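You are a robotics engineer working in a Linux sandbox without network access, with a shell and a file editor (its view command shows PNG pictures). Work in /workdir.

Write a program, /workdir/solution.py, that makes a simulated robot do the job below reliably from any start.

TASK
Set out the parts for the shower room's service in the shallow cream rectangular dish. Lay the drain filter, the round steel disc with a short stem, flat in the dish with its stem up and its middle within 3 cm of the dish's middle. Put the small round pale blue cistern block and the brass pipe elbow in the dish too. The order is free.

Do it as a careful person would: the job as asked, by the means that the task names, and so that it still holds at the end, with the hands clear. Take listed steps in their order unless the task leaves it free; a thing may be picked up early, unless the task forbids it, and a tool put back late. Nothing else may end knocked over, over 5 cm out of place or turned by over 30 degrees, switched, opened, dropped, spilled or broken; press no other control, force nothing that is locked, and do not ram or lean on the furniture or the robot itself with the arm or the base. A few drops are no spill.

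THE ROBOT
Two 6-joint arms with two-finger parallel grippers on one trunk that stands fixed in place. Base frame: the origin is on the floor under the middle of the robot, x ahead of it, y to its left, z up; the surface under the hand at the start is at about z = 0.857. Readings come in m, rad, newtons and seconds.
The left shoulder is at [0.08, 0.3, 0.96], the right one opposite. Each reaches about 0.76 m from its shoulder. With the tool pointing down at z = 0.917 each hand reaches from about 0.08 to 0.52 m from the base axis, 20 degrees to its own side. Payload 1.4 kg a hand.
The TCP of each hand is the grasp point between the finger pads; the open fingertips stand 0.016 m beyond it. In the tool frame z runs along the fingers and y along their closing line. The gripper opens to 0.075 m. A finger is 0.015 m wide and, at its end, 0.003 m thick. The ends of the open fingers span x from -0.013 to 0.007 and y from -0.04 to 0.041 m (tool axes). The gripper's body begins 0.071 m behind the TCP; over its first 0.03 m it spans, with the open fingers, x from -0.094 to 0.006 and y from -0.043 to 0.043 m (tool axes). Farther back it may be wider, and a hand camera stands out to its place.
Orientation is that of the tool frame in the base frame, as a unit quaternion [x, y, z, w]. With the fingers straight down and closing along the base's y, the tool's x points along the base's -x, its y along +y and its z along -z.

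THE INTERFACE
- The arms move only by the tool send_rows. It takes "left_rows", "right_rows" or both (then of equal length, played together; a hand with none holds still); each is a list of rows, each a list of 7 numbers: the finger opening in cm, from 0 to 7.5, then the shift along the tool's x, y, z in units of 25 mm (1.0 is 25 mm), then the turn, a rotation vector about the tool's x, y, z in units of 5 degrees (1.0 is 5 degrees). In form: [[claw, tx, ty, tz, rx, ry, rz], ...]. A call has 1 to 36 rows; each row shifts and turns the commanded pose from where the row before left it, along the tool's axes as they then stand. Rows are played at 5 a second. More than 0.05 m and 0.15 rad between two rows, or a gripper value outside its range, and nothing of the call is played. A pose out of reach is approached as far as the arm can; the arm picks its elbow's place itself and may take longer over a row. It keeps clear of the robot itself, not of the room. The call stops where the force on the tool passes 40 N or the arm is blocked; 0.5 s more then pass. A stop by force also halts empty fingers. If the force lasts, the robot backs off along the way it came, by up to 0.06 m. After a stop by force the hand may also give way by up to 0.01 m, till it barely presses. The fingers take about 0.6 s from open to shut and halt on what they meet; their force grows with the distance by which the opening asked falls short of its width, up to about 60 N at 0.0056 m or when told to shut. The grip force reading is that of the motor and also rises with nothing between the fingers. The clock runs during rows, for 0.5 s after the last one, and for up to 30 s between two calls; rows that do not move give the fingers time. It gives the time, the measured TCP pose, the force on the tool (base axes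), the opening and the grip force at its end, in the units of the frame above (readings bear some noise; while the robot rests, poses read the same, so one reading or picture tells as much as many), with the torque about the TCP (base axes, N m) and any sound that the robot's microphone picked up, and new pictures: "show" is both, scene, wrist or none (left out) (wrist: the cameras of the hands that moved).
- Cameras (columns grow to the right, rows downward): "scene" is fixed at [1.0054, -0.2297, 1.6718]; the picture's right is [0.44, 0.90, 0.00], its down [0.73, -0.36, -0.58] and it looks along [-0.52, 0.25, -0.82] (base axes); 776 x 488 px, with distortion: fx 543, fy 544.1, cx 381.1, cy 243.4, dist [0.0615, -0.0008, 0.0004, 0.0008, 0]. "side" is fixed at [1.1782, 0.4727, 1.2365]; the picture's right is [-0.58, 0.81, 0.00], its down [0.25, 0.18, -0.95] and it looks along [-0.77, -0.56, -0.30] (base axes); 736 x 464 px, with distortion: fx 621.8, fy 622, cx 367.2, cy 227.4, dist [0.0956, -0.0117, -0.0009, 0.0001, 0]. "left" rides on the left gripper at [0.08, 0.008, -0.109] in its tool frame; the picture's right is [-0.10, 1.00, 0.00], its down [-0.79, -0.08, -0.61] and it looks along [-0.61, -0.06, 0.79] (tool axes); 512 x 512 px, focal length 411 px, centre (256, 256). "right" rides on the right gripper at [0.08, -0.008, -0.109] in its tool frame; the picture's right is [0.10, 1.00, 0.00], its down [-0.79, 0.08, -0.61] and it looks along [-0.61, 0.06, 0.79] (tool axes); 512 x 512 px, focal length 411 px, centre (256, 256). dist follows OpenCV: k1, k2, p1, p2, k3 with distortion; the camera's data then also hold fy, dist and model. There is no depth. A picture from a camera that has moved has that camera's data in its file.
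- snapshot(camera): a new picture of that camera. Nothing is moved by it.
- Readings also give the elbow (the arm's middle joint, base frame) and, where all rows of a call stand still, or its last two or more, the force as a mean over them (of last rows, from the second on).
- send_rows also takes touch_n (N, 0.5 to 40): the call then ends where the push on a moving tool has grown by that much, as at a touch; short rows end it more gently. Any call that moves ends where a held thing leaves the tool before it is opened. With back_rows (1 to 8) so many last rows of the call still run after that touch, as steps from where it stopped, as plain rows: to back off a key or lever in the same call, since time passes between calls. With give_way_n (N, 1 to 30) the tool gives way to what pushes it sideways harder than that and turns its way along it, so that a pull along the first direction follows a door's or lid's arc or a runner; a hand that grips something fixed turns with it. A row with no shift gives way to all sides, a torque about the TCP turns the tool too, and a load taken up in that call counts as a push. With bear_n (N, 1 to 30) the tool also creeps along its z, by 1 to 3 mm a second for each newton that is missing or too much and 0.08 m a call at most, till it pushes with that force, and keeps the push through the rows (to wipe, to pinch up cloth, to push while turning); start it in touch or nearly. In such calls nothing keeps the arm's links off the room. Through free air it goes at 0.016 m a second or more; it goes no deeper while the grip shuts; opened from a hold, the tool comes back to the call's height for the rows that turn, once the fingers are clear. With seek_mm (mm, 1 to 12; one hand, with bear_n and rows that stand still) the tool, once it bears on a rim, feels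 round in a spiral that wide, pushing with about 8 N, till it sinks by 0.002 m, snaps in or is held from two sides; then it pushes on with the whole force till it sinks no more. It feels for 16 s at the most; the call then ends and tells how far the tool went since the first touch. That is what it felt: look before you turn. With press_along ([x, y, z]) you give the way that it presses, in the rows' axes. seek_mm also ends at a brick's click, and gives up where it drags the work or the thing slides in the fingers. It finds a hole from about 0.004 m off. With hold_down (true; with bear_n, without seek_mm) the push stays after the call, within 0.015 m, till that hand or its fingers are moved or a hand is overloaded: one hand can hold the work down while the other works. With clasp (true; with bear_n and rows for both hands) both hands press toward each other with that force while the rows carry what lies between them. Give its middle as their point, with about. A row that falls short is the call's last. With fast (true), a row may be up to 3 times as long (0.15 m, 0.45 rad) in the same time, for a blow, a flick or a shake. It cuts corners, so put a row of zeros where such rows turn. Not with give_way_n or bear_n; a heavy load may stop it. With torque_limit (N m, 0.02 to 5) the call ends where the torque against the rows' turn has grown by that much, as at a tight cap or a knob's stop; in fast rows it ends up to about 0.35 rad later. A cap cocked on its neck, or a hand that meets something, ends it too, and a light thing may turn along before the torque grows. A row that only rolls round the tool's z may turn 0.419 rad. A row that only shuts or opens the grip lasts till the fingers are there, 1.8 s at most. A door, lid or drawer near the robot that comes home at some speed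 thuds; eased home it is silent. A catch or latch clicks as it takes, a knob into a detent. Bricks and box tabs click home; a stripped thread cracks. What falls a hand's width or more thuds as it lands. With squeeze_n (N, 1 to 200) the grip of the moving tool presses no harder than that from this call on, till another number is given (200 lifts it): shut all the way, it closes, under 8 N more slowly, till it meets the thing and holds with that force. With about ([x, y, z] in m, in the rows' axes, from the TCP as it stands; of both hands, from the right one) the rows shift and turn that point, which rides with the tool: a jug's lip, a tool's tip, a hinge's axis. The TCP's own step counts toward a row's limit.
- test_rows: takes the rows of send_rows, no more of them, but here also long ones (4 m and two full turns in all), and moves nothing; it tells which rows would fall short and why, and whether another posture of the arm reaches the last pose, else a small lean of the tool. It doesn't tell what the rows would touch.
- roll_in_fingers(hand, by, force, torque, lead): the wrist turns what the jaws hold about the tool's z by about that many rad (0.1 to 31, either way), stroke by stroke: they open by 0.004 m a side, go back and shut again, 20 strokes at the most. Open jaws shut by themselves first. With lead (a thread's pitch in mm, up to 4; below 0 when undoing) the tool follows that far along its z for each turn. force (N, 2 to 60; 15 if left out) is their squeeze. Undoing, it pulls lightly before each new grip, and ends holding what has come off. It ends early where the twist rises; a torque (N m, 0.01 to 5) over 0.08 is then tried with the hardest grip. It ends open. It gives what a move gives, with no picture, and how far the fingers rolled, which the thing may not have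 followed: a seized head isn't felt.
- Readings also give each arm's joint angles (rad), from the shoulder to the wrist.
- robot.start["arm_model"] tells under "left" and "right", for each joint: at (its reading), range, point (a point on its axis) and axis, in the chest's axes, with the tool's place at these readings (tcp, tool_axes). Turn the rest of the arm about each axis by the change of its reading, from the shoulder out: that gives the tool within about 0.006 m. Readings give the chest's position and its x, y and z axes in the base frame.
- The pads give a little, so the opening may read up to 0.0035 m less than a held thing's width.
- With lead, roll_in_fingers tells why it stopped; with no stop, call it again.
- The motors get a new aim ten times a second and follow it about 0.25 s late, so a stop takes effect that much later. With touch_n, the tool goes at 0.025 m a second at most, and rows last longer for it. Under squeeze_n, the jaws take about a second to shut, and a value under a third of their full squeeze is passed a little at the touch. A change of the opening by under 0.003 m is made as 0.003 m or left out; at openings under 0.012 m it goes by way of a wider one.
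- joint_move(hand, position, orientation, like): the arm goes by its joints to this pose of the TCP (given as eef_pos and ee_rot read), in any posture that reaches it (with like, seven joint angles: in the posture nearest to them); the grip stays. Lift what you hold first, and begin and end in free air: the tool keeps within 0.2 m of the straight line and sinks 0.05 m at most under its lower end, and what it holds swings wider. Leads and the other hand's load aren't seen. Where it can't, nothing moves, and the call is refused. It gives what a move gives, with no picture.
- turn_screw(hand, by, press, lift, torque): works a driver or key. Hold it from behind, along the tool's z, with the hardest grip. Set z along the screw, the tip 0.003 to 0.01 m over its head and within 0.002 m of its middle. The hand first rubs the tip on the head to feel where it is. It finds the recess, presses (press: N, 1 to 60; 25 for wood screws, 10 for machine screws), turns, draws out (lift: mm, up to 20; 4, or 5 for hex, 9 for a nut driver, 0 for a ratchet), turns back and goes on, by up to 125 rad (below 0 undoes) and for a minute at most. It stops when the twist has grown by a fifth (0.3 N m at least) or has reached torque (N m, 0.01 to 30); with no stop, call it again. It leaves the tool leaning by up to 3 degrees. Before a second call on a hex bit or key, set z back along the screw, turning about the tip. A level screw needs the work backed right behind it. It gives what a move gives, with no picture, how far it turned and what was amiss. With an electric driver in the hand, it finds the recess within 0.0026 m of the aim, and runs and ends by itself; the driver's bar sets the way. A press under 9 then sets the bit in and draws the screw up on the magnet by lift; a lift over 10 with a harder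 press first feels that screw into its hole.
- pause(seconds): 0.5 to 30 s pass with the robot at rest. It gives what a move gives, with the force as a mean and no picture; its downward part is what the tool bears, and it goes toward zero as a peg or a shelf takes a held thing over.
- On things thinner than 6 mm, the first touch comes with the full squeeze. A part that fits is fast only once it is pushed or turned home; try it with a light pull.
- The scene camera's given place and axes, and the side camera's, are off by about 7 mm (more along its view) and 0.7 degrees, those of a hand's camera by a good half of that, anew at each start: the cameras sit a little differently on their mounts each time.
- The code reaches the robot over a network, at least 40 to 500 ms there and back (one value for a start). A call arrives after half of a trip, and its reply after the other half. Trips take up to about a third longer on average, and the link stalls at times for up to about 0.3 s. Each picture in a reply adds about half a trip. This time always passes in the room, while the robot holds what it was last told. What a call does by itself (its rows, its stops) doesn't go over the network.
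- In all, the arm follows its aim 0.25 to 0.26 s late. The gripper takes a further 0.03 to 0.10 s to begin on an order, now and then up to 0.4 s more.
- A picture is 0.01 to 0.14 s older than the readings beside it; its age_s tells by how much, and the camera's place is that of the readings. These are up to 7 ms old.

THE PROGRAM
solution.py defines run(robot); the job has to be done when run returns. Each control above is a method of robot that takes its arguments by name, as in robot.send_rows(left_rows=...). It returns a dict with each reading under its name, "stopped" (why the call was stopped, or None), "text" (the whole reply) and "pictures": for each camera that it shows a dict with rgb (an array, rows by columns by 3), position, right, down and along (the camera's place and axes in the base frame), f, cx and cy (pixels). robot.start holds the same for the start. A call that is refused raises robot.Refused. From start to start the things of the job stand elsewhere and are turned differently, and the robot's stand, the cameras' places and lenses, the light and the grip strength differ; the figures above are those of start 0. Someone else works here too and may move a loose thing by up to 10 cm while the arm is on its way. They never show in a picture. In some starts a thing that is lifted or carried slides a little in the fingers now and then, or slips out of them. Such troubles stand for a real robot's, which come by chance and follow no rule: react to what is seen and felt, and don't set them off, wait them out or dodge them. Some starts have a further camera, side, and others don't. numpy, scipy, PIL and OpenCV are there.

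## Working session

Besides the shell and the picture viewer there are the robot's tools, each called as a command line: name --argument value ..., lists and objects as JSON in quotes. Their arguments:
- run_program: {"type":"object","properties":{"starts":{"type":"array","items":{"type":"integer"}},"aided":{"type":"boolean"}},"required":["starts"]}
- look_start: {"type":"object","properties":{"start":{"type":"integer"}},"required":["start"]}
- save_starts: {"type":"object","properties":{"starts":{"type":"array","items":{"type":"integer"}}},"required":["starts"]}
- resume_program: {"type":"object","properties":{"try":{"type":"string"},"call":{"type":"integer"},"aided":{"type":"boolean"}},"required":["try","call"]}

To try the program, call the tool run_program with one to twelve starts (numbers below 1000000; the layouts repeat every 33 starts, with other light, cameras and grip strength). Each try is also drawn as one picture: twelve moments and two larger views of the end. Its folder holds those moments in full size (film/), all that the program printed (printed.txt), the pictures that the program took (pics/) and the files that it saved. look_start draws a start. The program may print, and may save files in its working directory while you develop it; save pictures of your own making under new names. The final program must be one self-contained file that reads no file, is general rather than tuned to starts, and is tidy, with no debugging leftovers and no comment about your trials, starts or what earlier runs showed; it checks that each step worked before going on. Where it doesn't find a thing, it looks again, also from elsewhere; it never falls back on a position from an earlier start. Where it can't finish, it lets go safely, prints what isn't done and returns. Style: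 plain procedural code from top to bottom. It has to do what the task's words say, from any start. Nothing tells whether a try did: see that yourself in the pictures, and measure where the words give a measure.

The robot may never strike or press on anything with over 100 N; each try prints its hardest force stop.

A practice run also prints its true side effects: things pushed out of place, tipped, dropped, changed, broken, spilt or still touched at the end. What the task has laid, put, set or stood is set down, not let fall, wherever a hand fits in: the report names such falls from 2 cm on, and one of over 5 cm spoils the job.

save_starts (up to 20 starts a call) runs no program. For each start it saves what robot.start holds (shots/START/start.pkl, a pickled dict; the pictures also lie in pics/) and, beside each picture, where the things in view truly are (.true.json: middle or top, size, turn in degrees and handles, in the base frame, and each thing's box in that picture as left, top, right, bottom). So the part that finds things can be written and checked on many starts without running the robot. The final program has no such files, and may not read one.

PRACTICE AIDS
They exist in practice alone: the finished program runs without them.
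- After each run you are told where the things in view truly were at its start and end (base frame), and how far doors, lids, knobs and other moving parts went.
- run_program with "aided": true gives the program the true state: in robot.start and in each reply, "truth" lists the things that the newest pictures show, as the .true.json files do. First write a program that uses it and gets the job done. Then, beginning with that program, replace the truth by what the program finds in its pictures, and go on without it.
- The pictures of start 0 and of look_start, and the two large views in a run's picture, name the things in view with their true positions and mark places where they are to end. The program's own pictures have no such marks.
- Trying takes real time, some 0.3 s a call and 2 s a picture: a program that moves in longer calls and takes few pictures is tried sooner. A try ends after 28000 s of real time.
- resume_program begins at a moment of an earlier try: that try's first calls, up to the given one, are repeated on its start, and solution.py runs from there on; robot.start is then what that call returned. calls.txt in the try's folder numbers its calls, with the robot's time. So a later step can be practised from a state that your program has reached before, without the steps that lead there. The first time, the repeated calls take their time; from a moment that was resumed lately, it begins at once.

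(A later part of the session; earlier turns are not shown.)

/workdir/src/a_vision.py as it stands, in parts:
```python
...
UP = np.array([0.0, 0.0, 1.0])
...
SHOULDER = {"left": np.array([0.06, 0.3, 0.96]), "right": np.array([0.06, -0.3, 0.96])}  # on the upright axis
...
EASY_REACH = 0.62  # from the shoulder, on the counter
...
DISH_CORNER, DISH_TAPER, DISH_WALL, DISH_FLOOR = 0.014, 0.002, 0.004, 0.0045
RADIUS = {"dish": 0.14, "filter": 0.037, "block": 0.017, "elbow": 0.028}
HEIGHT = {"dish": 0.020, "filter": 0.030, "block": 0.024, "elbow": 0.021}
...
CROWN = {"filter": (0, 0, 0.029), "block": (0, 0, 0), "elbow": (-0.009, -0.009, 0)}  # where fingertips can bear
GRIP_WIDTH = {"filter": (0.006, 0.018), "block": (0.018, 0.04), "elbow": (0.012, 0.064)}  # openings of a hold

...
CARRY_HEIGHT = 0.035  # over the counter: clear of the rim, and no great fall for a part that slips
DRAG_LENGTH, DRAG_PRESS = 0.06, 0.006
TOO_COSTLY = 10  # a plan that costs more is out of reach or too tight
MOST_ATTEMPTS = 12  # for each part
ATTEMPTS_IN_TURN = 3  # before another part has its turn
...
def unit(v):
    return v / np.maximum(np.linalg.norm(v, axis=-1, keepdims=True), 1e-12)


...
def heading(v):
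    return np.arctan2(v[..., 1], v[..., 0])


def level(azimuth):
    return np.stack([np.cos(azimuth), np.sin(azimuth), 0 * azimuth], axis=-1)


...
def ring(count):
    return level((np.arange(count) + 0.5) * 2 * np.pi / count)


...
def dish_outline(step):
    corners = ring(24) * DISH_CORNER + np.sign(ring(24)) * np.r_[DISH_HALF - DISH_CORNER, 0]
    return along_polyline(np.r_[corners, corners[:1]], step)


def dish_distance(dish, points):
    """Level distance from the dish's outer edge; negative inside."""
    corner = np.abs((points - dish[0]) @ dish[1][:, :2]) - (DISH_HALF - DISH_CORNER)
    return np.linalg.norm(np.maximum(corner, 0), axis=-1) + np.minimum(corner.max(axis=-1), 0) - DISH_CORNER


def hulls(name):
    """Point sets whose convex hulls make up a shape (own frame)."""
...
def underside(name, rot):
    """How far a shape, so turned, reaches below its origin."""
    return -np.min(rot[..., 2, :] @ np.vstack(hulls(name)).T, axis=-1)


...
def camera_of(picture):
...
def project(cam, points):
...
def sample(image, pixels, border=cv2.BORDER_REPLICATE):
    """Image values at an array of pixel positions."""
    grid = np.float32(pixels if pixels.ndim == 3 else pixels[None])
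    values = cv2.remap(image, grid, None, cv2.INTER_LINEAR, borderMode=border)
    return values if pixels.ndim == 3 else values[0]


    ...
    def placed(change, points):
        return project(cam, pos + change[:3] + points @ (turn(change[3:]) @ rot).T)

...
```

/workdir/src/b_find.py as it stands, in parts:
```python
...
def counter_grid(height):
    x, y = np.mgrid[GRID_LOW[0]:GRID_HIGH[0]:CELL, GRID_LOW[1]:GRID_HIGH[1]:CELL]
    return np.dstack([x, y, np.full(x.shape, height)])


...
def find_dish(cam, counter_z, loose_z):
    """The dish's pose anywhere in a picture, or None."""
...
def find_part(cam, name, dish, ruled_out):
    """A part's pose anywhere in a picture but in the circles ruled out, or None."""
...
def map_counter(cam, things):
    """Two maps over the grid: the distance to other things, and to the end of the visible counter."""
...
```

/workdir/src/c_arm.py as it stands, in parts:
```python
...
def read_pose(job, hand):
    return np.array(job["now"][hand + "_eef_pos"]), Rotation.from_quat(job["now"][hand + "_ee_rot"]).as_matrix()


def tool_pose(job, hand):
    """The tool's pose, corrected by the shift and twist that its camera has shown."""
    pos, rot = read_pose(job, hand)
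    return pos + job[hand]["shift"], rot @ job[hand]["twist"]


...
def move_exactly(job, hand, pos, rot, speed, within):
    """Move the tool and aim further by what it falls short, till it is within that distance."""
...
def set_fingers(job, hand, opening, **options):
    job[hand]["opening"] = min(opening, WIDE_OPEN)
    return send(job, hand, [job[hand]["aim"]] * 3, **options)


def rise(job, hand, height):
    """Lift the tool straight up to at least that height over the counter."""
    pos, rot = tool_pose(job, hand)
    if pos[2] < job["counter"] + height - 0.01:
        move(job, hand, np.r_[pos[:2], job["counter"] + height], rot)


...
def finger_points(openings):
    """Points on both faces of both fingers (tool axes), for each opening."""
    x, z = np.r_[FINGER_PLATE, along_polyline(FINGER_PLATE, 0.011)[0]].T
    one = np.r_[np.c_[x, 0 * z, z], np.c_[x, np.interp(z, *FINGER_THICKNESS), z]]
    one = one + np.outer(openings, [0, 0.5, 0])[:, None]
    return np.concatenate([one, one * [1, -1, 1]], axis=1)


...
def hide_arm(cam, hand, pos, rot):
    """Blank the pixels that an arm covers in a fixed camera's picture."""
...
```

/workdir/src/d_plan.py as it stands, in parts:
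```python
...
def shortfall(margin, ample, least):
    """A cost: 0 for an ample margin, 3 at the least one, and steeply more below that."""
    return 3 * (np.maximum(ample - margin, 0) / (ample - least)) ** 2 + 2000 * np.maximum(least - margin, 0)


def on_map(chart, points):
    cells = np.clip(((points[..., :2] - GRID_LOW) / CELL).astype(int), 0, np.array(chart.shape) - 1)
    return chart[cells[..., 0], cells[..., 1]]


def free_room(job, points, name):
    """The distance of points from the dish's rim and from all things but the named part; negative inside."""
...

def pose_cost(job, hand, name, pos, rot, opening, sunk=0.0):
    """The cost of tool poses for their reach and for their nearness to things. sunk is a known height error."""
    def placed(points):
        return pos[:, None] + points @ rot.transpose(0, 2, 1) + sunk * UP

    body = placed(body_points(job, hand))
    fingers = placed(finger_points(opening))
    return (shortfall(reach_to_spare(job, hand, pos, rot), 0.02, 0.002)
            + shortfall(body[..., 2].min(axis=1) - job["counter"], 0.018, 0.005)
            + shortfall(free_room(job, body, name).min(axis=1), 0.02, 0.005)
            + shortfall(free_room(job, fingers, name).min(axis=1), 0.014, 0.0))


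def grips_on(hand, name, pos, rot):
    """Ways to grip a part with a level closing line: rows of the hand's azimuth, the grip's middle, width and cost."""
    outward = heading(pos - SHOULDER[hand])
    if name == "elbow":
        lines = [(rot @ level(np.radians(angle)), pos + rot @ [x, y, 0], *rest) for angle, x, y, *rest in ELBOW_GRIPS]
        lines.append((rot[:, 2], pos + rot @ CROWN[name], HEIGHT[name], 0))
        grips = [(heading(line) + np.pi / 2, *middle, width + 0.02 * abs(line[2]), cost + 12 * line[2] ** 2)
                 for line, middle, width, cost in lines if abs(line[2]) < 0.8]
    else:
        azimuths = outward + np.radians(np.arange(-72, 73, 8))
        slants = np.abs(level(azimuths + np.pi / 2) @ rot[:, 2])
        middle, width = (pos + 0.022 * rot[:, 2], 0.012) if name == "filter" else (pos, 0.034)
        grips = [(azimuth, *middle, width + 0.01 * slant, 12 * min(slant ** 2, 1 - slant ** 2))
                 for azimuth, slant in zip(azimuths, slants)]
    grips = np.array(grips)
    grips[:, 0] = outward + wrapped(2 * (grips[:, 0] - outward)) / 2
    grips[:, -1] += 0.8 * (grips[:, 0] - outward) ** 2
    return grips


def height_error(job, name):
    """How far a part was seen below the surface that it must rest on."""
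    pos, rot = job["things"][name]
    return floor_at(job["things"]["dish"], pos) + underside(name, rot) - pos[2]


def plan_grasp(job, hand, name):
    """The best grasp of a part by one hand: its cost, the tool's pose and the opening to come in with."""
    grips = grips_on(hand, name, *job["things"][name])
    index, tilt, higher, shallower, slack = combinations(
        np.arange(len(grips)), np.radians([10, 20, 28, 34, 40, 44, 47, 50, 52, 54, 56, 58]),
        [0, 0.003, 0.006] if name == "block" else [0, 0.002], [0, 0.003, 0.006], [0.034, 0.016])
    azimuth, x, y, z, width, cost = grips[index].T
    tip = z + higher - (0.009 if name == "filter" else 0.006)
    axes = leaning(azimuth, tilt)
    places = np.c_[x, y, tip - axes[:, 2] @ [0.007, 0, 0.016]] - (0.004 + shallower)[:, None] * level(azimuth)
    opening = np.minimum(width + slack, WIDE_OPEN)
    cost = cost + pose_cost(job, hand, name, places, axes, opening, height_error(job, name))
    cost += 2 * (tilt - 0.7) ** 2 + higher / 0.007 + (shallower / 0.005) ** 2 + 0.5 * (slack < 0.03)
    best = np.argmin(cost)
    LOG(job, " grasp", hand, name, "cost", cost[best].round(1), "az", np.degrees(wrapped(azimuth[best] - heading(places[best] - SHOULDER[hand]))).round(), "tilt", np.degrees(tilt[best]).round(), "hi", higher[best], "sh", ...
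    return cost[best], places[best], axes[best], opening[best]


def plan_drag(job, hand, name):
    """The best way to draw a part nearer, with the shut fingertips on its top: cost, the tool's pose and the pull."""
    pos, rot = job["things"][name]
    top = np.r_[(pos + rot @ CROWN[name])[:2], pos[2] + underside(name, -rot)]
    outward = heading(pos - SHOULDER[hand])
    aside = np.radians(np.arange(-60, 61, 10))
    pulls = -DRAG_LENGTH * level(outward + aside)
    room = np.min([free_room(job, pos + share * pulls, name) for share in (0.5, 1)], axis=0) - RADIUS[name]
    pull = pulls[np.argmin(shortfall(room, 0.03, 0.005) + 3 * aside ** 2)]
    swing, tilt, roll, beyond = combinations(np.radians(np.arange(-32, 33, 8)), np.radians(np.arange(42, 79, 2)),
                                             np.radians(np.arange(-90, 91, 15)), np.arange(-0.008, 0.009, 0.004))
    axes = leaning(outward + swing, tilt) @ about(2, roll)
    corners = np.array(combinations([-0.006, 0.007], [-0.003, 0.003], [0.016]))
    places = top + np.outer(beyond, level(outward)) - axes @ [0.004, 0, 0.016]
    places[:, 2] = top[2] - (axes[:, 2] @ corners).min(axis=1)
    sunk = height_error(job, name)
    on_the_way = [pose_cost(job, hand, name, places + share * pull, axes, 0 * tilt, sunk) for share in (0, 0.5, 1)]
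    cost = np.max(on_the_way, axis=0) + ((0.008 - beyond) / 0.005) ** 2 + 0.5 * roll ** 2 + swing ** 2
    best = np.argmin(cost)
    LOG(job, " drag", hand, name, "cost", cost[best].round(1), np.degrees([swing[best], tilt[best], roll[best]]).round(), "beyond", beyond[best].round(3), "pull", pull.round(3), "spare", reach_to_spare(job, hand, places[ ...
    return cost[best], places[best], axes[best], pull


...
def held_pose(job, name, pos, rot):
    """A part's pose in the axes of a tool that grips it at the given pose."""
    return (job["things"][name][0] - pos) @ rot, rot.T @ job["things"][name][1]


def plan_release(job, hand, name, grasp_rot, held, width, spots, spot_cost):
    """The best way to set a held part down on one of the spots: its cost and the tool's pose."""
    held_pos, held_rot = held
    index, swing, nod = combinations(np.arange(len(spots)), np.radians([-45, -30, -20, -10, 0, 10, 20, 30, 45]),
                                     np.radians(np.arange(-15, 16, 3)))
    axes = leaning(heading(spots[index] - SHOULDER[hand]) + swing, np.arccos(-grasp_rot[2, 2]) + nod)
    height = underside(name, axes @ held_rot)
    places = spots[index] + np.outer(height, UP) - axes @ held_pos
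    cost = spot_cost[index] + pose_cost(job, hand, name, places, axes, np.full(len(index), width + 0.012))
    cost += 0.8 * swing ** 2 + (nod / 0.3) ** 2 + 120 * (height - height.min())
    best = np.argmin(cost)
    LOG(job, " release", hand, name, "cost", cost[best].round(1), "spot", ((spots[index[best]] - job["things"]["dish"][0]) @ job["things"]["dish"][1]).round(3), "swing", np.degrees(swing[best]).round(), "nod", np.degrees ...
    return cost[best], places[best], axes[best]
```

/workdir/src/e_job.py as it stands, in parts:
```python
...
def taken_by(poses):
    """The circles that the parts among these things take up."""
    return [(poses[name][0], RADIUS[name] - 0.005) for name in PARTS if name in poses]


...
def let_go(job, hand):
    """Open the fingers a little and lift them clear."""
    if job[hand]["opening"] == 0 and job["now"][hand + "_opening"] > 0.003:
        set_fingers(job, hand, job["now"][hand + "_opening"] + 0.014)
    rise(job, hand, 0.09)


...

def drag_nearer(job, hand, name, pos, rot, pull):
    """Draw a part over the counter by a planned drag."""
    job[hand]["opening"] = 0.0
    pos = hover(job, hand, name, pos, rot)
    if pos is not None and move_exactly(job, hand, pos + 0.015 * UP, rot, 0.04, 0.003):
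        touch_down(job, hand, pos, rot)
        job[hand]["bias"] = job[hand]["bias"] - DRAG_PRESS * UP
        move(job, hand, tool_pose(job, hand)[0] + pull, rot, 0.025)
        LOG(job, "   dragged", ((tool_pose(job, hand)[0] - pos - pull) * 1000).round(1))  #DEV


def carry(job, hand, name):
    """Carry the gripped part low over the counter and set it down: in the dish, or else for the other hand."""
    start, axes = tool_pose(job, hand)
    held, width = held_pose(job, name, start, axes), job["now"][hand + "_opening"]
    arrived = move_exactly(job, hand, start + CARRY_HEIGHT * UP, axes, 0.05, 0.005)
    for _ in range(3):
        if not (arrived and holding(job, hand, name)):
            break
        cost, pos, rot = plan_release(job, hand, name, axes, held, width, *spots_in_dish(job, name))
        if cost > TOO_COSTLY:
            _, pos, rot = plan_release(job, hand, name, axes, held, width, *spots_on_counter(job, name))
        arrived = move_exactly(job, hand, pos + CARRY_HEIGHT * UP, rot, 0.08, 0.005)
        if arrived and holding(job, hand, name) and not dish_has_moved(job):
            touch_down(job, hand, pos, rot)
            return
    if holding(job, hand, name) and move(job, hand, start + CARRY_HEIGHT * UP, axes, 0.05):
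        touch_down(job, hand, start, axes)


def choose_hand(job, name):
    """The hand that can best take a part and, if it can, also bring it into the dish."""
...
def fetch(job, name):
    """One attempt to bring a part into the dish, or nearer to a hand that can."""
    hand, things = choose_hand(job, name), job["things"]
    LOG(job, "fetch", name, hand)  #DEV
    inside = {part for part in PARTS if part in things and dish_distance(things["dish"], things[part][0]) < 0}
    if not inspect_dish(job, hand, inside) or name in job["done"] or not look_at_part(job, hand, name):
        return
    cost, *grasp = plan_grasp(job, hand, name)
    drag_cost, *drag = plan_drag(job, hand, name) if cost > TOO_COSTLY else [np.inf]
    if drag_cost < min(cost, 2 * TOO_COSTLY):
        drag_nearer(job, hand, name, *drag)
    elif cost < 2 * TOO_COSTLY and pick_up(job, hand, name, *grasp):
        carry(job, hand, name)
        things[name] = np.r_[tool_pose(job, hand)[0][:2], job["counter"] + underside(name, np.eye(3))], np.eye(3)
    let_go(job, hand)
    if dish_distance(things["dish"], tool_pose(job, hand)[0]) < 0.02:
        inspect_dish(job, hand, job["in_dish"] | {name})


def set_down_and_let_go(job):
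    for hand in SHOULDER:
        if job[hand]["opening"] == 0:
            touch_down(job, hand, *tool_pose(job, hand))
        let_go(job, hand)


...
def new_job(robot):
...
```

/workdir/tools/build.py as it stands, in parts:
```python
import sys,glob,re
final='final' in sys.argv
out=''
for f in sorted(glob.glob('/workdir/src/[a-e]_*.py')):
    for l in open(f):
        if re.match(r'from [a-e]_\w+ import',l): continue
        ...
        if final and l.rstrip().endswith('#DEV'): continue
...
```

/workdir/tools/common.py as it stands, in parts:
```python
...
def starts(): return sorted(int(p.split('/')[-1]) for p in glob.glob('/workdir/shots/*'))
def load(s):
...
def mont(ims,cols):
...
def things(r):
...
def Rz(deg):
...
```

```bash
cd /workdir && cp -r src /tmp/src_022 && cat tools/ed.py && python3 - <<'E'
def sub(p,a,b):
    p='/workdir/src/'+p; s=open(p).read(); assert s.count(a)==1,(p,a,s.count(a)); open(p,'w').write(s.replace(a,b))
sub('a_vision.py','"block": (0.018, 0.04)','"block": (0.018, 0.0345)')
sub('a_vision.py','DRAG_LENGTH, DRAG_PRESS = 0.06, 0.006\n','DRAG_LENGTHS, DRAG_PRESS = (0.03, 0.045, 0.06), 0.006\n')
sub('a_vision.py','TOO_COSTLY = 10  # a plan that costs more is out of reach or too tight\n','AWKWARD, TOO_COSTLY = 3, 10  # costs of a plan that has little room or reach to spare, and of one that has none\n')
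sub('d_plan.py','''def pose_cost(job, hand, name, pos, rot, opening, sunk=0.0):
    """The cost of tool poses for their reach and for their nearness to things. sunk is a known height error."""
''','''def astride_rim(job, fingers):
    """Whether the fingers reach down on both sides of the dish's rim, and so could take hold of it."""
    low = fingers[..., 2] < job["counter"] + HEIGHT["dish"] + 0.002
    outside = dish_distance(job["things"]["dish"], fingers) > -DISH_WALL / 2
    return (low & outside).any(axis=1) & (low & ~outside).any(axis=1)


def pose_cost(job, hand, name, pos, rot, openings, sunk=0.0):
    """The cost of tool poses for their reach and their nearness to things, as the fingers pass through the openings.

    sunk is a known height error."""
''')
sub('d_plan.py','placed(finger_points(opening))','placed(np.hstack([finger_points(opening) for opening in openings]))')
sub('d_plan.py','''name).min(axis=1), 0.014, 0.0))''','''name).min(axis=1), 0.014, 0.0)
            + 2 * TOO_COSTLY * astride_rim(job, fingers))''')
sub('d_plan.py','places, axes, opening, height_error(job, name))','places, axes, np.linspace(opening, width, 3), height_error(job, name))')
sub('d_plan.py','axes, 0 * tilt, sunk)','axes, [0], sunk)')
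sub('d_plan.py','np.full(len(index), width + 0.012))','[width, width + 0.012])')
sub('d_plan.py','''def plan_drag(job, hand, name):
    """The best way to draw a part nearer, with the shut fingertips on its top: cost, the tool's pose and the pull."""
''','''def plan_pull(job, hand, name):
    """The shift that best brings a part within easy reach and clear of other things, and keeps it on the counter."""
    pos = job["things"][name][0]
    pulls = np.vstack([length * ring(36) for length in DRAG_LENGTHS])
    room = free_room(job, np.linspace(pos, pos + pulls, 7), name) - RADIUS[name]
    bare = on_map(job["bare"], pos + pulls) - RADIUS[name]
    reach = np.linalg.norm((pos + pulls - SHOULDER[hand])[:, :2], axis=1)
    cost = shortfall(np.minimum(room[-1], bare), 0.03, 0.005) + shortfall(room[1:].min(axis=0), 0.01, -0.003)
    return pulls[np.argmin(cost + 100 * np.maximum(reach - EASY_REACH, 0) + 10 * np.linalg.norm(pulls, axis=1))]


def plan_drag(job, hand, name):
    """The best way to draw a part along, with the shut fingertips on its top: cost, the tool's pose and the pull."""
''')
sub('d_plan.py','''    outward = heading(pos - SHOULDER[hand])
    aside = np.radians(np.arange(-60, 61, 10))
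    pulls = -DRAG_LENGTH * level(outward + aside)
    room = np.min([free_room(job, pos + share * pulls, name) for share in (0.5, 1)], axis=0) - RADIUS[name]
    pull = pulls[np.argmin(shortfall(room, 0.03, 0.005) + 3 * aside ** 2)]
''','''    outward, pull = heading(pos - SHOULDER[hand]), plan_pull(job, hand, name)
''')
sub('d_plan.py','top + np.outer(beyond, level(outward)) - axes','top - np.outer(beyond, unit(pull)) - axes')
sub('e_job.py','''    if job[hand]["opening"] == 0 and job["now"][hand + "_opening"] > 0.003:''','''    if job[hand]["opening"] == 0:''')
sub('e_job.py','def drag_nearer(','def drag_along(')
sub('e_job.py','''* 1000).round(1))  #DEV


def carry(job, hand, name):
    """Carry the gripped part low over the counter and set it down: in the dish, or else for the other hand."""
''','''* 1000).round(1))  #DEV
    rise(job, hand, 0.09)


def by_the_rim(job, name):
    return abs(dish_distance(job["things"]["dish"], job["things"][name][0])) < 0.04


def carry(job, hand, name):
    """Carry the gripped part low over the counter and set it down: in the dish, or else for the other hand.

    If the dish moves meanwhile, aim anew; but after a grip by its rim it may have come along, so go back."""
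''')
sub('e_job.py','''    for _ in range(3):
        if not (arrived''','''    for _ in range(1 if by_the_rim(job, name) else 3):
        if not (arrived''')
sub('e_job.py','''    drag_cost, *drag = plan_drag(job, hand, name) if cost > TOO_COSTLY else [np.inf]
''','''    hemmed_in = cost > AWKWARD and by_the_rim(job, name) and dish_distance(things["dish"], things[name][0]) > 0.01
    drag_cost, *drag = plan_drag(job, hand, name) if hemmed_in or cost > TOO_COSTLY else [np.inf]
''')
sub('e_job.py','drag_nearer(job','drag_along(job')
E
python3 tools/build.py; cat tools/test_scene.py | head -40; ls shots | tr '\n' ' '
```

```text
def sub(p,*pairs):
    s=open(p).read()
    for a,b in pairs:
        assert s.count(a)==1,(p,a,s.count(a)); s=s.replace(a,b)
    open(p,'w').write(s)
def cut(p,a,b,new):
    s=open(p).read(); i=s.index(a); j=s.index(b,i) if b else len(s); open(p,'w').write(s[:i]+new+s[j:])
1351 lines
unused: set()
import sys,time; sys.path[:0]=['/workdir/tools','/workdir/src']
from common import *
import c_arm as V
from multiprocessing import Pool
np.set_printoptions(suppress=True,linewidth=200)
def one(s):
    cv2.setNumThreads(1)
    d,T,t=load(s); out=[]
    c=V.camera_of(d['pictures']['scene'])
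    for h in V.SHOULDER: V.hide_arm(c,h,*V.read_pose({'now':d},h))
    dish=V.find_dish(c,.857,.01); th={'dish':dish}; e0=V.onto_height(c,dish[0],foot(T['dish'])[2])-foot(T['dish'])
    out.append((s,'dish',True,c['score'],np.zeros(3),dish[0]-foot(T['dish']),True,None))
    for n in V.PARTS:
        r=V.find_part(c,n,dish,[(th[o][0],V.RADIUS[o]-.005) for o in V.PARTS if o in th])
        if r: th[n]=r
        for sc,p,R,cf,col in c['all']:
            err=V.onto_height(c,p-V.UP*V.underside(n,R),foot(T[n])[2])-foot(T[n])-e0
            out.append((s,n,np.linalg.norm(err[:2])<0.02,sc,col,err,cf,tile(V,c,n,p,R,f'{s} {n} {sc:.2f}\n{np.round(col,2)}',size=160)))
    cl,inl=V.map_counter(c,th)
    px=V.project(c,V.counter_grid(dish[0][2]+.01))
    im=V.sample((c['rgb'][...,::-1]*(0.5+0.5*c['clear'][...,None])).astype(np.uint8),px,cv2.BORDER_CONSTANT); im[cl==0]=(im[cl==0]*.5+[127,0,0]); im[(inl>0)&(inl<.007)]=(0,255,0)
    j=int((dish[0][1]+1.2)/.003); j=np.clip(j,160,640)
    return out,cv2.resize(im[130:434,j-160:j+160],(200,190),interpolation=cv2.INTER_AREA)
if __name__=='__main__':
    S=[int(a) for a in sys.argv[1:]] or starts()
    t=time.time(); RES=Pool(2).map(one,S); O=sum([r[0] for r in RES],[]); print(time.time()-t); ims=[]
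    for n in NAMES.values():
        tr=[max([o for o in O if o[0]==s and o[1]==n and o[2]],key=lambda o:o[3],default=None) for s in S]
        print(n,'missing',[s for s,x in zip(S,tr) if x is None],'colour rejected',[x[0] for x in tr if x and not x[6]]); tr=sorted([x for x in tr if x],key=lambda o:o[3])
        fa=sorted([o for o in O if o[1]==n and not o[2] and o[6]],key=lambda o:-o[3])
        print('  true',[(o[0],round(float(o[3]),2)) for o in tr[:6]],np.median([o[3] for o in tr]).round(2),'false',[(o[0],round(float(o[3]),2)) for o in fa[:6]])
        print('  col',np.percentile([o[4] for o in tr],[0,50,100],axis=0).T.round(2).tolist(),'err',(np.std([o[5] for o in tr],0)*1000).round(1),(np.abs([o[5] for o in tr]).max(0)*1000).round(1))
        if n!='dish': ims+=[o[-1] for o in tr[:4]+fa[:6]]
    cv2.imwrite('view/b.png',mont(ims,10)); cv2.imwrite('view/a.png',mont([r[1] for r in RES][:40],8))
0 1 10 11 12 13 14 15 16 17 18 19 2 3 33 34 35 36 37 38 39 4 40 41 42 43 44 45 46 47 48 49 5 50 51 52 6 7 8 9 
```

```bash
cd /workdir && cat > tools/test_wall.py <<'E'
import sys,time; sys.path[:0]=['/workdir/tools','/workdir/src']
from common import *
import types, dev
import e_job as V, d_plan
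for m in (V,d_plan): m.LOG=lambda *a:None
V.BEGIN=lambda *a:None
V.measure_mount=lambda *a:None
from multiprocessing import Pool
np.set_printoptions(suppress=True,linewidth=200)
def one(s):
    cv2.setNumThreads(1)
    d,T,t=load(s); out=[]; rng=np.random.default_rng(s)
    job=V.new_job(types.SimpleNamespace(start=d))
    c=V.camera_of(d['pictures']['scene'])
    for h in V.SHOULDER: V.hide_arm(c,h,*V.read_pose({'now':d},h))
    dish=V.find_dish(c,.857,.01); th={'dish':dish}
    for n in V.PARTS:
        r=V.find_part(c,n,dish,V.taken_by(th))
        if r: th[n]=r
    job['counter']=dish[0][2]; job['things']=th
    cl,inl=job['clutter'],job['bare']=V.map_counter(c,th)
    px=V.project(c,V.counter_grid(dish[0][2]+.01))
    im=V.sample((c['rgb'][...,::-1]*(0.5+0.5*c['clear'][...,None])).astype(np.uint8),px,cv2.BORDER_CONSTANT); im[cl==0]=(im[cl==0]*.5+[127,0,0]); im[(inl>0)&(inl<.005)]=(0,255,0)
    im=cv2.resize(im,None,fx=2,fy=2)
    P=lambda p:tuple(int(v) for v in ((p[:2]-V.GRID_LOW)/V.CELL*2)[::-1])
    def plan(n,kind):
        h=V.choose_hand(job,n); cost=V.plan_grasp(job,h,n)[0]; p=job['things'][n][0]; dc=np.inf
        if cost>(V.AWKWARD if kind=='wall' else V.TOO_COSTLY): dc,_,_,pull=V.plan_drag(job,h,n)
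        if dc<min(cost,20): cv2.arrowedLine(im,P(p),P(p+pull),(0,0,0) if dc<10 else (0,0,255),1); how='drag'
        else: how='grip' if cost<20 else 'none'
        cv2.circle(im,P(p),4,{'drag':(0,0,0),'grip':(0,160,0) if cost<5 else (255,0,255),'none':(0,0,255)}[how],-1)
        out.append((s,n,kind,how,round(cost,1),round(dc,1),round(np.linalg.norm((p-V.SHOULDER[h])[:2]),2)))
    if 'block' in th: plan('block','start')
    pts,dr=V.dish_outline(0.06)
    for i,(p,t) in enumerate(zip(pts,dr)):
        n=['block','elbow'][(i+s)%2]; R=Rz(rng.uniform(0,360)); o=dish[1]@np.cross(t,V.UP)
        q=dish[0]+dish[1]@p+o*(0.001-(np.vstack(V.hulls(n))@R.T@o).min())+V.UP*V.underside(n,R)
        job['things']={'dish':dish,'filter':(dish[0]+V.UP*.0045,np.eye(3)),n:(q,R)}
        if V.on_map(inl,q)>0: plan(n,'wall')
    x,y=P(dish[0]); im=cv2.copyMakeBorder(im,300,300,300,300,0)
    return out,cv2.putText(im[y+300-150:y+300+150,x+300-220:x+300+160].copy(),str(s),(5,20),0,.6,(255,255,255),2)
if __name__=='__main__':
    S=[int(a) for a in sys.argv[1:]] or starts()[:20]
    t=time.time(); RES=Pool(2).map(one,S); O=sum([r[0] for r in RES],[]); print(time.time()-t)
    import collections; print(collections.Counter(o[1:4] for o in O))
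    for o in O:
        if min(o[4:6])>5: print(*o)
    cv2.imwrite('view/a.png',mont([r[1] for r in RES],5))
E
export OMP_NUM_THREADS=1 OPENBLAS_NUM_THREADS=1; python3 tools/test_wall.py
```

```text
Still running in the background as job /tmp/bash_jobs.1000/f266fc142ee4 (pid 6393).
```

View /workdir/view/a.png

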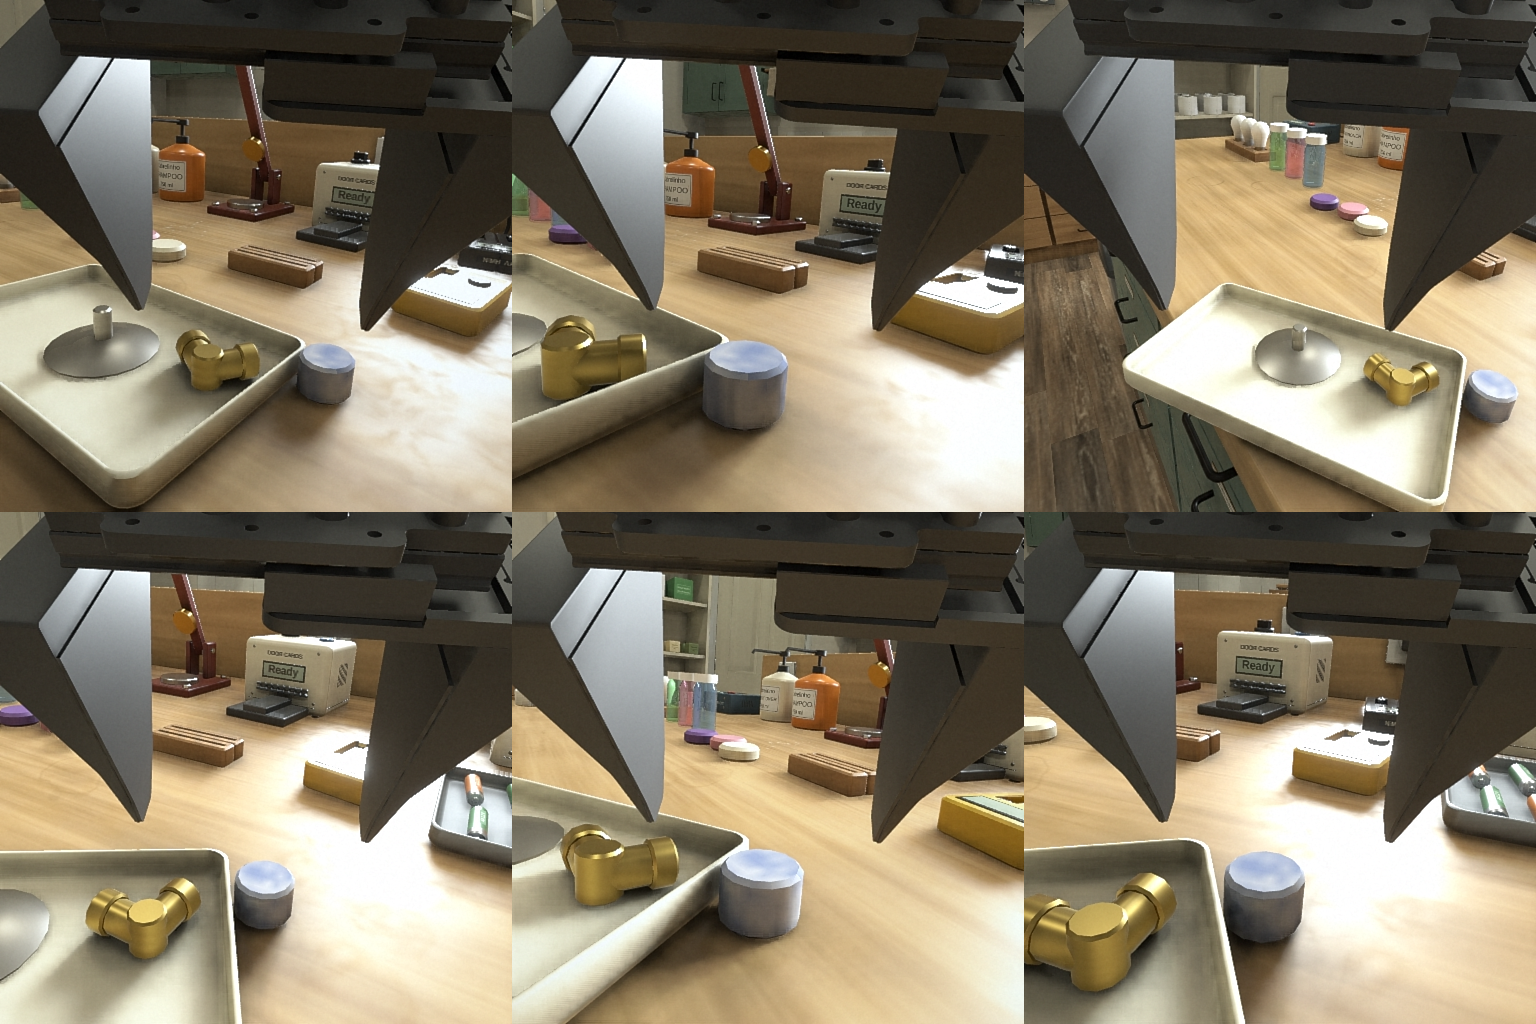

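```bash
cat /tmp/bash_jobs.1000/f266fc142ee4/std*
```

```text
625.3817489147186
Counter({('elbow', 'wall', 'drag'): 66, ('block', 'wall', 'grip'): 65, ('block', 'wall', 'drag'): 51, ('elbow', 'wall', 'grip'): 46, ('block', 'start', 'grip'): 14, ('block', 'start', 'drag'): 5, ('block', 'wall', 'none'): 2, ('elbow', 'wall', 'none'): 2, ('block', 'start', 'none'): 1})
7 block wall none 275.2 26.3 0.79
7 elbow wall none 306.1 21.4 0.79
8 block wall none 293.5 54.8 0.8
8 elbow wall none 344.1 102.4 0.8
14 elbow wall drag 246.6 11.3 0.78
14 block wall drag 224.3 13.1 0.78
18 block start none 279.9 30.4 0.8
18 elbow wall drag 258.2 6.7 0.76
```

View /workdir/view/a.png

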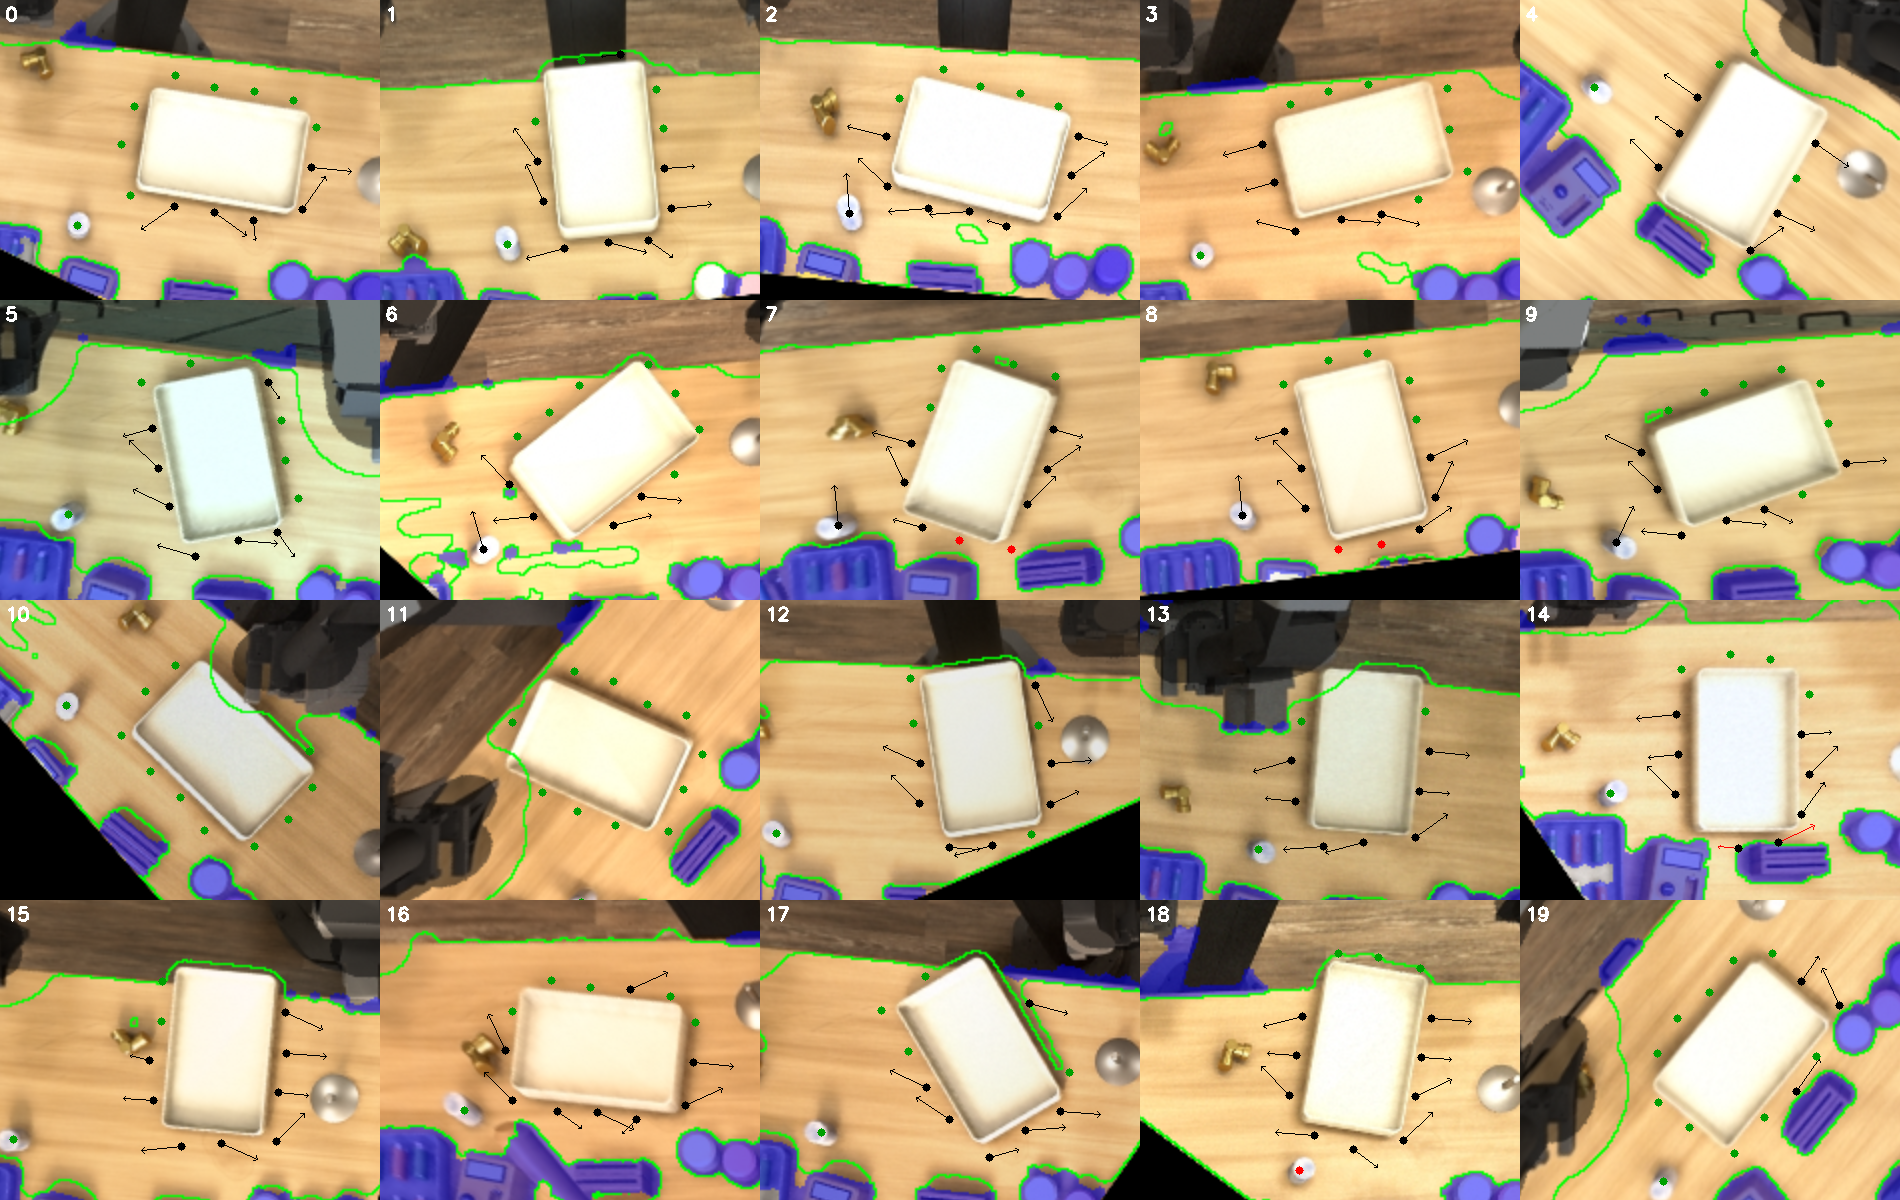

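```bash
cd /workdir && sed -i 's/\[width, width + 0.012\])/[width + 0.012])/' src/d_plan.py && cat > /tmp/t18.py <<'E'
import sys,time; sys.path[:0]=['/workdir/tools',sys.argv[1]]
from common import *
import types, dev
import e_job as V, d_plan
V.BEGIN=lambda *a:None
V.measure_mount=lambda *a:None
np.set_printoptions(suppress=True,linewidth=200)
for s in (18,51):
    d,T,t=load(s)
    job=V.new_job(types.SimpleNamespace(start=d))
    c=V.camera_of(d['pictures']['scene'])
    for h in V.SHOULDER: V.hide_arm(c,h,*V.read_pose({'now':d},h))
    dish=V.find_dish(c,.857,.01); th={'dish':dish}
    for n in V.PARTS:
        r=V.find_part(c,n,dish,V.taken_by(th))
        if r: th[n]=r
    job['counter']=dish[0][2]; job['things']=th
    cl,inl=job['clutter'],job['bare']=V.map_counter(c,th)
    print(th['block'][0],T['block']['centre'])
    for h in V.SHOULDER:
        t=time.time(); V.plan_grasp(job,h,'block'); t1=time.time(); V.plan_drag(job,h,'block'); print(t1-t,time.time()-t1)
E
export OMP_NUM_THREADS=1 OPENBLAS_NUM_THREADS=1; python3 /tmp/t18.py /tmp/src_022 > /tmp/o1 & python3 /tmp/t18.py /workdir/src > /tmp/o2; wait; cat /tmp/o1; echo; cat /tmp/o2; grep -e ' drag ' -e 'dish right' runs/014_start18/log.txt | cut -c1-150 | sed -n 1,14p
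```

```text
[ 0.80621882 -0.02157616  0.8752822 ] [0.788, -0.029, 0.872]
 grasp left block cost 335.6 az 0.0 tilt 58.0 hi 0.006 sh 0.006 open 0.068 grip 9 spare -0.096
 drag left block cost 79.4 [-16.  74.  90.] beyond -0.008 pull [-0.027  0.054  0.   ] spare -0.017 body 0.005 dist 0.813
0.2646172046661377 1.9410502910614014
 grasp right block cost 279.9 az -8.0 tilt 58.0 hi 0.006 sh 0.006 open 0.068 grip 8 spare -0.082
 drag right block cost 32.0 [ 16.  78. -60.] beyond -0.008 pull [-0.052 -0.03  -0.   ] spare -0.004 body 0.005 dist 0.796
0.18199634552001953 1.6875488758087158
[ 0.78849544 -0.03056023  0.87447306] [0.788, -0.029, 0.875]
 grasp left block cost 284.2 az 0.0 tilt 58.0 hi 0.006 sh 0.006 open 0.068 grip 9 spare -0.084
 drag left block cost 40.7 [ 16.  74. -90.] beyond -0.008 pull [-0.035  0.049  0.   ] spare -0.005 body 0.005 dist 0.8
0.2655646800994873 2.0323197841644287
 grasp right block cost 202.6 az 0.0 tilt 58.0 hi 0.006 sh 0.006 open 0.068 grip 9 spare -0.06
 drag right block cost 6.9 [-8. 72. 90.] beyond 0.004 pull [-0.052 -0.03  -0.   ] spare 0.002 body 0.008 dist 0.777
0.19367599487304688 1.9146597385406494

[ 0.80621882 -0.02157616  0.8752822 ] [0.788, -0.029, 0.872]
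 grasp left block cost 335.6 az 0.0 tilt 58.0 hi 0.006 sh 0.006 open 0.068 grip 9 spare -0.096
 drag left block cost 82.7 [ 16.  72. -90.] beyond -0.008 pull [-0.025  0.054  0.   ] spare -0.022 body 0.008 dist 0.813
0.8761444091796875 2.0313186645507812
 grasp right block cost 279.9 az -8.0 tilt 58.0 hi 0.006 sh 0.006 open 0.068 grip 8 spare -0.082
 drag right block cost 30.4 [-8. 74. 90.] beyond -0.008 pull [-0.049 -0.034  0.   ] spare -0.003 body 0.005 dist 0.796
0.5740377902984619 1.815286636352539
[ 0.78849544 -0.03056023  0.87447306] [0.788, -0.029, 0.875]
 grasp left block cost 284.2 az 0.0 tilt 58.0 hi 0.006 sh 0.006 open 0.068 grip 9 spare -0.084
 drag left block cost 46.7 [ 16.  72. -90.] beyond -0.008 pull [-0.034  0.049  0.   ] spare -0.009 body 0.008 dist 0.8
0.7058224678039551 1.9229607582092285
 grasp right block cost 202.6 az 0.0 tilt 58.0 hi 0.006 sh 0.006 open 0.068 grip 9 spare -0.06
 drag right block cost 6.9 [-8. 72. 90.] beyond 0.004 pull [-0.049 -0.034  0.   ] spare 0.002 body 0.008 dist 0.777
0.7282288074493408 2.186028480529785
120  dish right shift [27.9  0.7 -0.4] twist [-0.6  0.8  0.4]
155  dish right shift [27.8  0.  -0.5] twist [-0.5  0.9  0.4]
192  dish right shift [25.4  2.1  4.7] twist [ 0.9  1.1 -0.4]
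230  dish right shift [27.5 -1.3  0.5] twist [-0.3  0.6  0.4]
248  dish right shift [36.4 -0.6  2.8] twist [-0.2  1.2  0.3]
253  drag right block cost 7.0 [-8. 74. 90.] beyond 0.004 pull [-0.057 -0.02  -0.   ] spare 0.004 body 0.005 dist 0.812
290  dish right shift [27.9  0.8 -0.6] twist [-0.5  0.9  0.5]
294  drag right block cost 0.3 [  8.  66. -45.] beyond 0.008 pull [-0.052 -0.03  -0.   ] spare 0.019 body 0.018 dist 0.755
327  dish right shift [28.6  1.  -0.7] twist [-0.5  0.7  0.5]
368  dish right shift [26.3  3.3 -0.1] twist [-0.3  0.8  0.4]
```

```bash
cd /workdir && cat > tools/exp_wall.py <<'E'
_carry, _dropped = carry, {}


def carry(job, hand, name):
    _dropped[name] = _dropped.get(name, 0) + 1
    if _dropped[name] > 1 or name == "filter":
        return _carry(job, hand, name)
    rng = np.random.default_rng(int(job["now"]["clock"] * 10))
    start, axes = tool_pose(job, hand)
    dish = job["things"]["dish"]
    held = held_pose(job, name, start, axes)
    way = np.linspace(job["things"][name][0], dish[0] + [rng.uniform(0, 0.05), 0, 0], 600)
    off = {"elbow": 0.021, "block": 0.017}[name] + rng.uniform(0, 0.004)
    spot = np.r_[way[np.argmin(abs(dish_distance(dish, way) - off))][:2], dish[0][2]]
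    _, pos, rot = plan_release(job, hand, name, axes, held, 0.03, spot[None], np.zeros(1))
    move_exactly(job, hand, start + CARRY_HEIGHT * UP, axes, 0.05, 0.005) and move_exactly(job, hand, pos + CARRY_HEIGHT * UP, rot, 0.08, 0.005) and move_exactly(job, hand, pos + 0.015 * UP, rot, 0.08, 0.005)
    set_fingers(job, hand, 0.06)
    rise(job, hand, 0.13)
    import dev
    job["robot"].snapshot(camera=hand)
    T = dev._S["truth"][name]
    LOG(job, "TRUTH-dropped", name, round(off, 3), T["centre"], "tilt", T["tilt"])
E
python3 tools/build.py tools/exp_wall.py
```

```text
1375 lines
unused: set()
```

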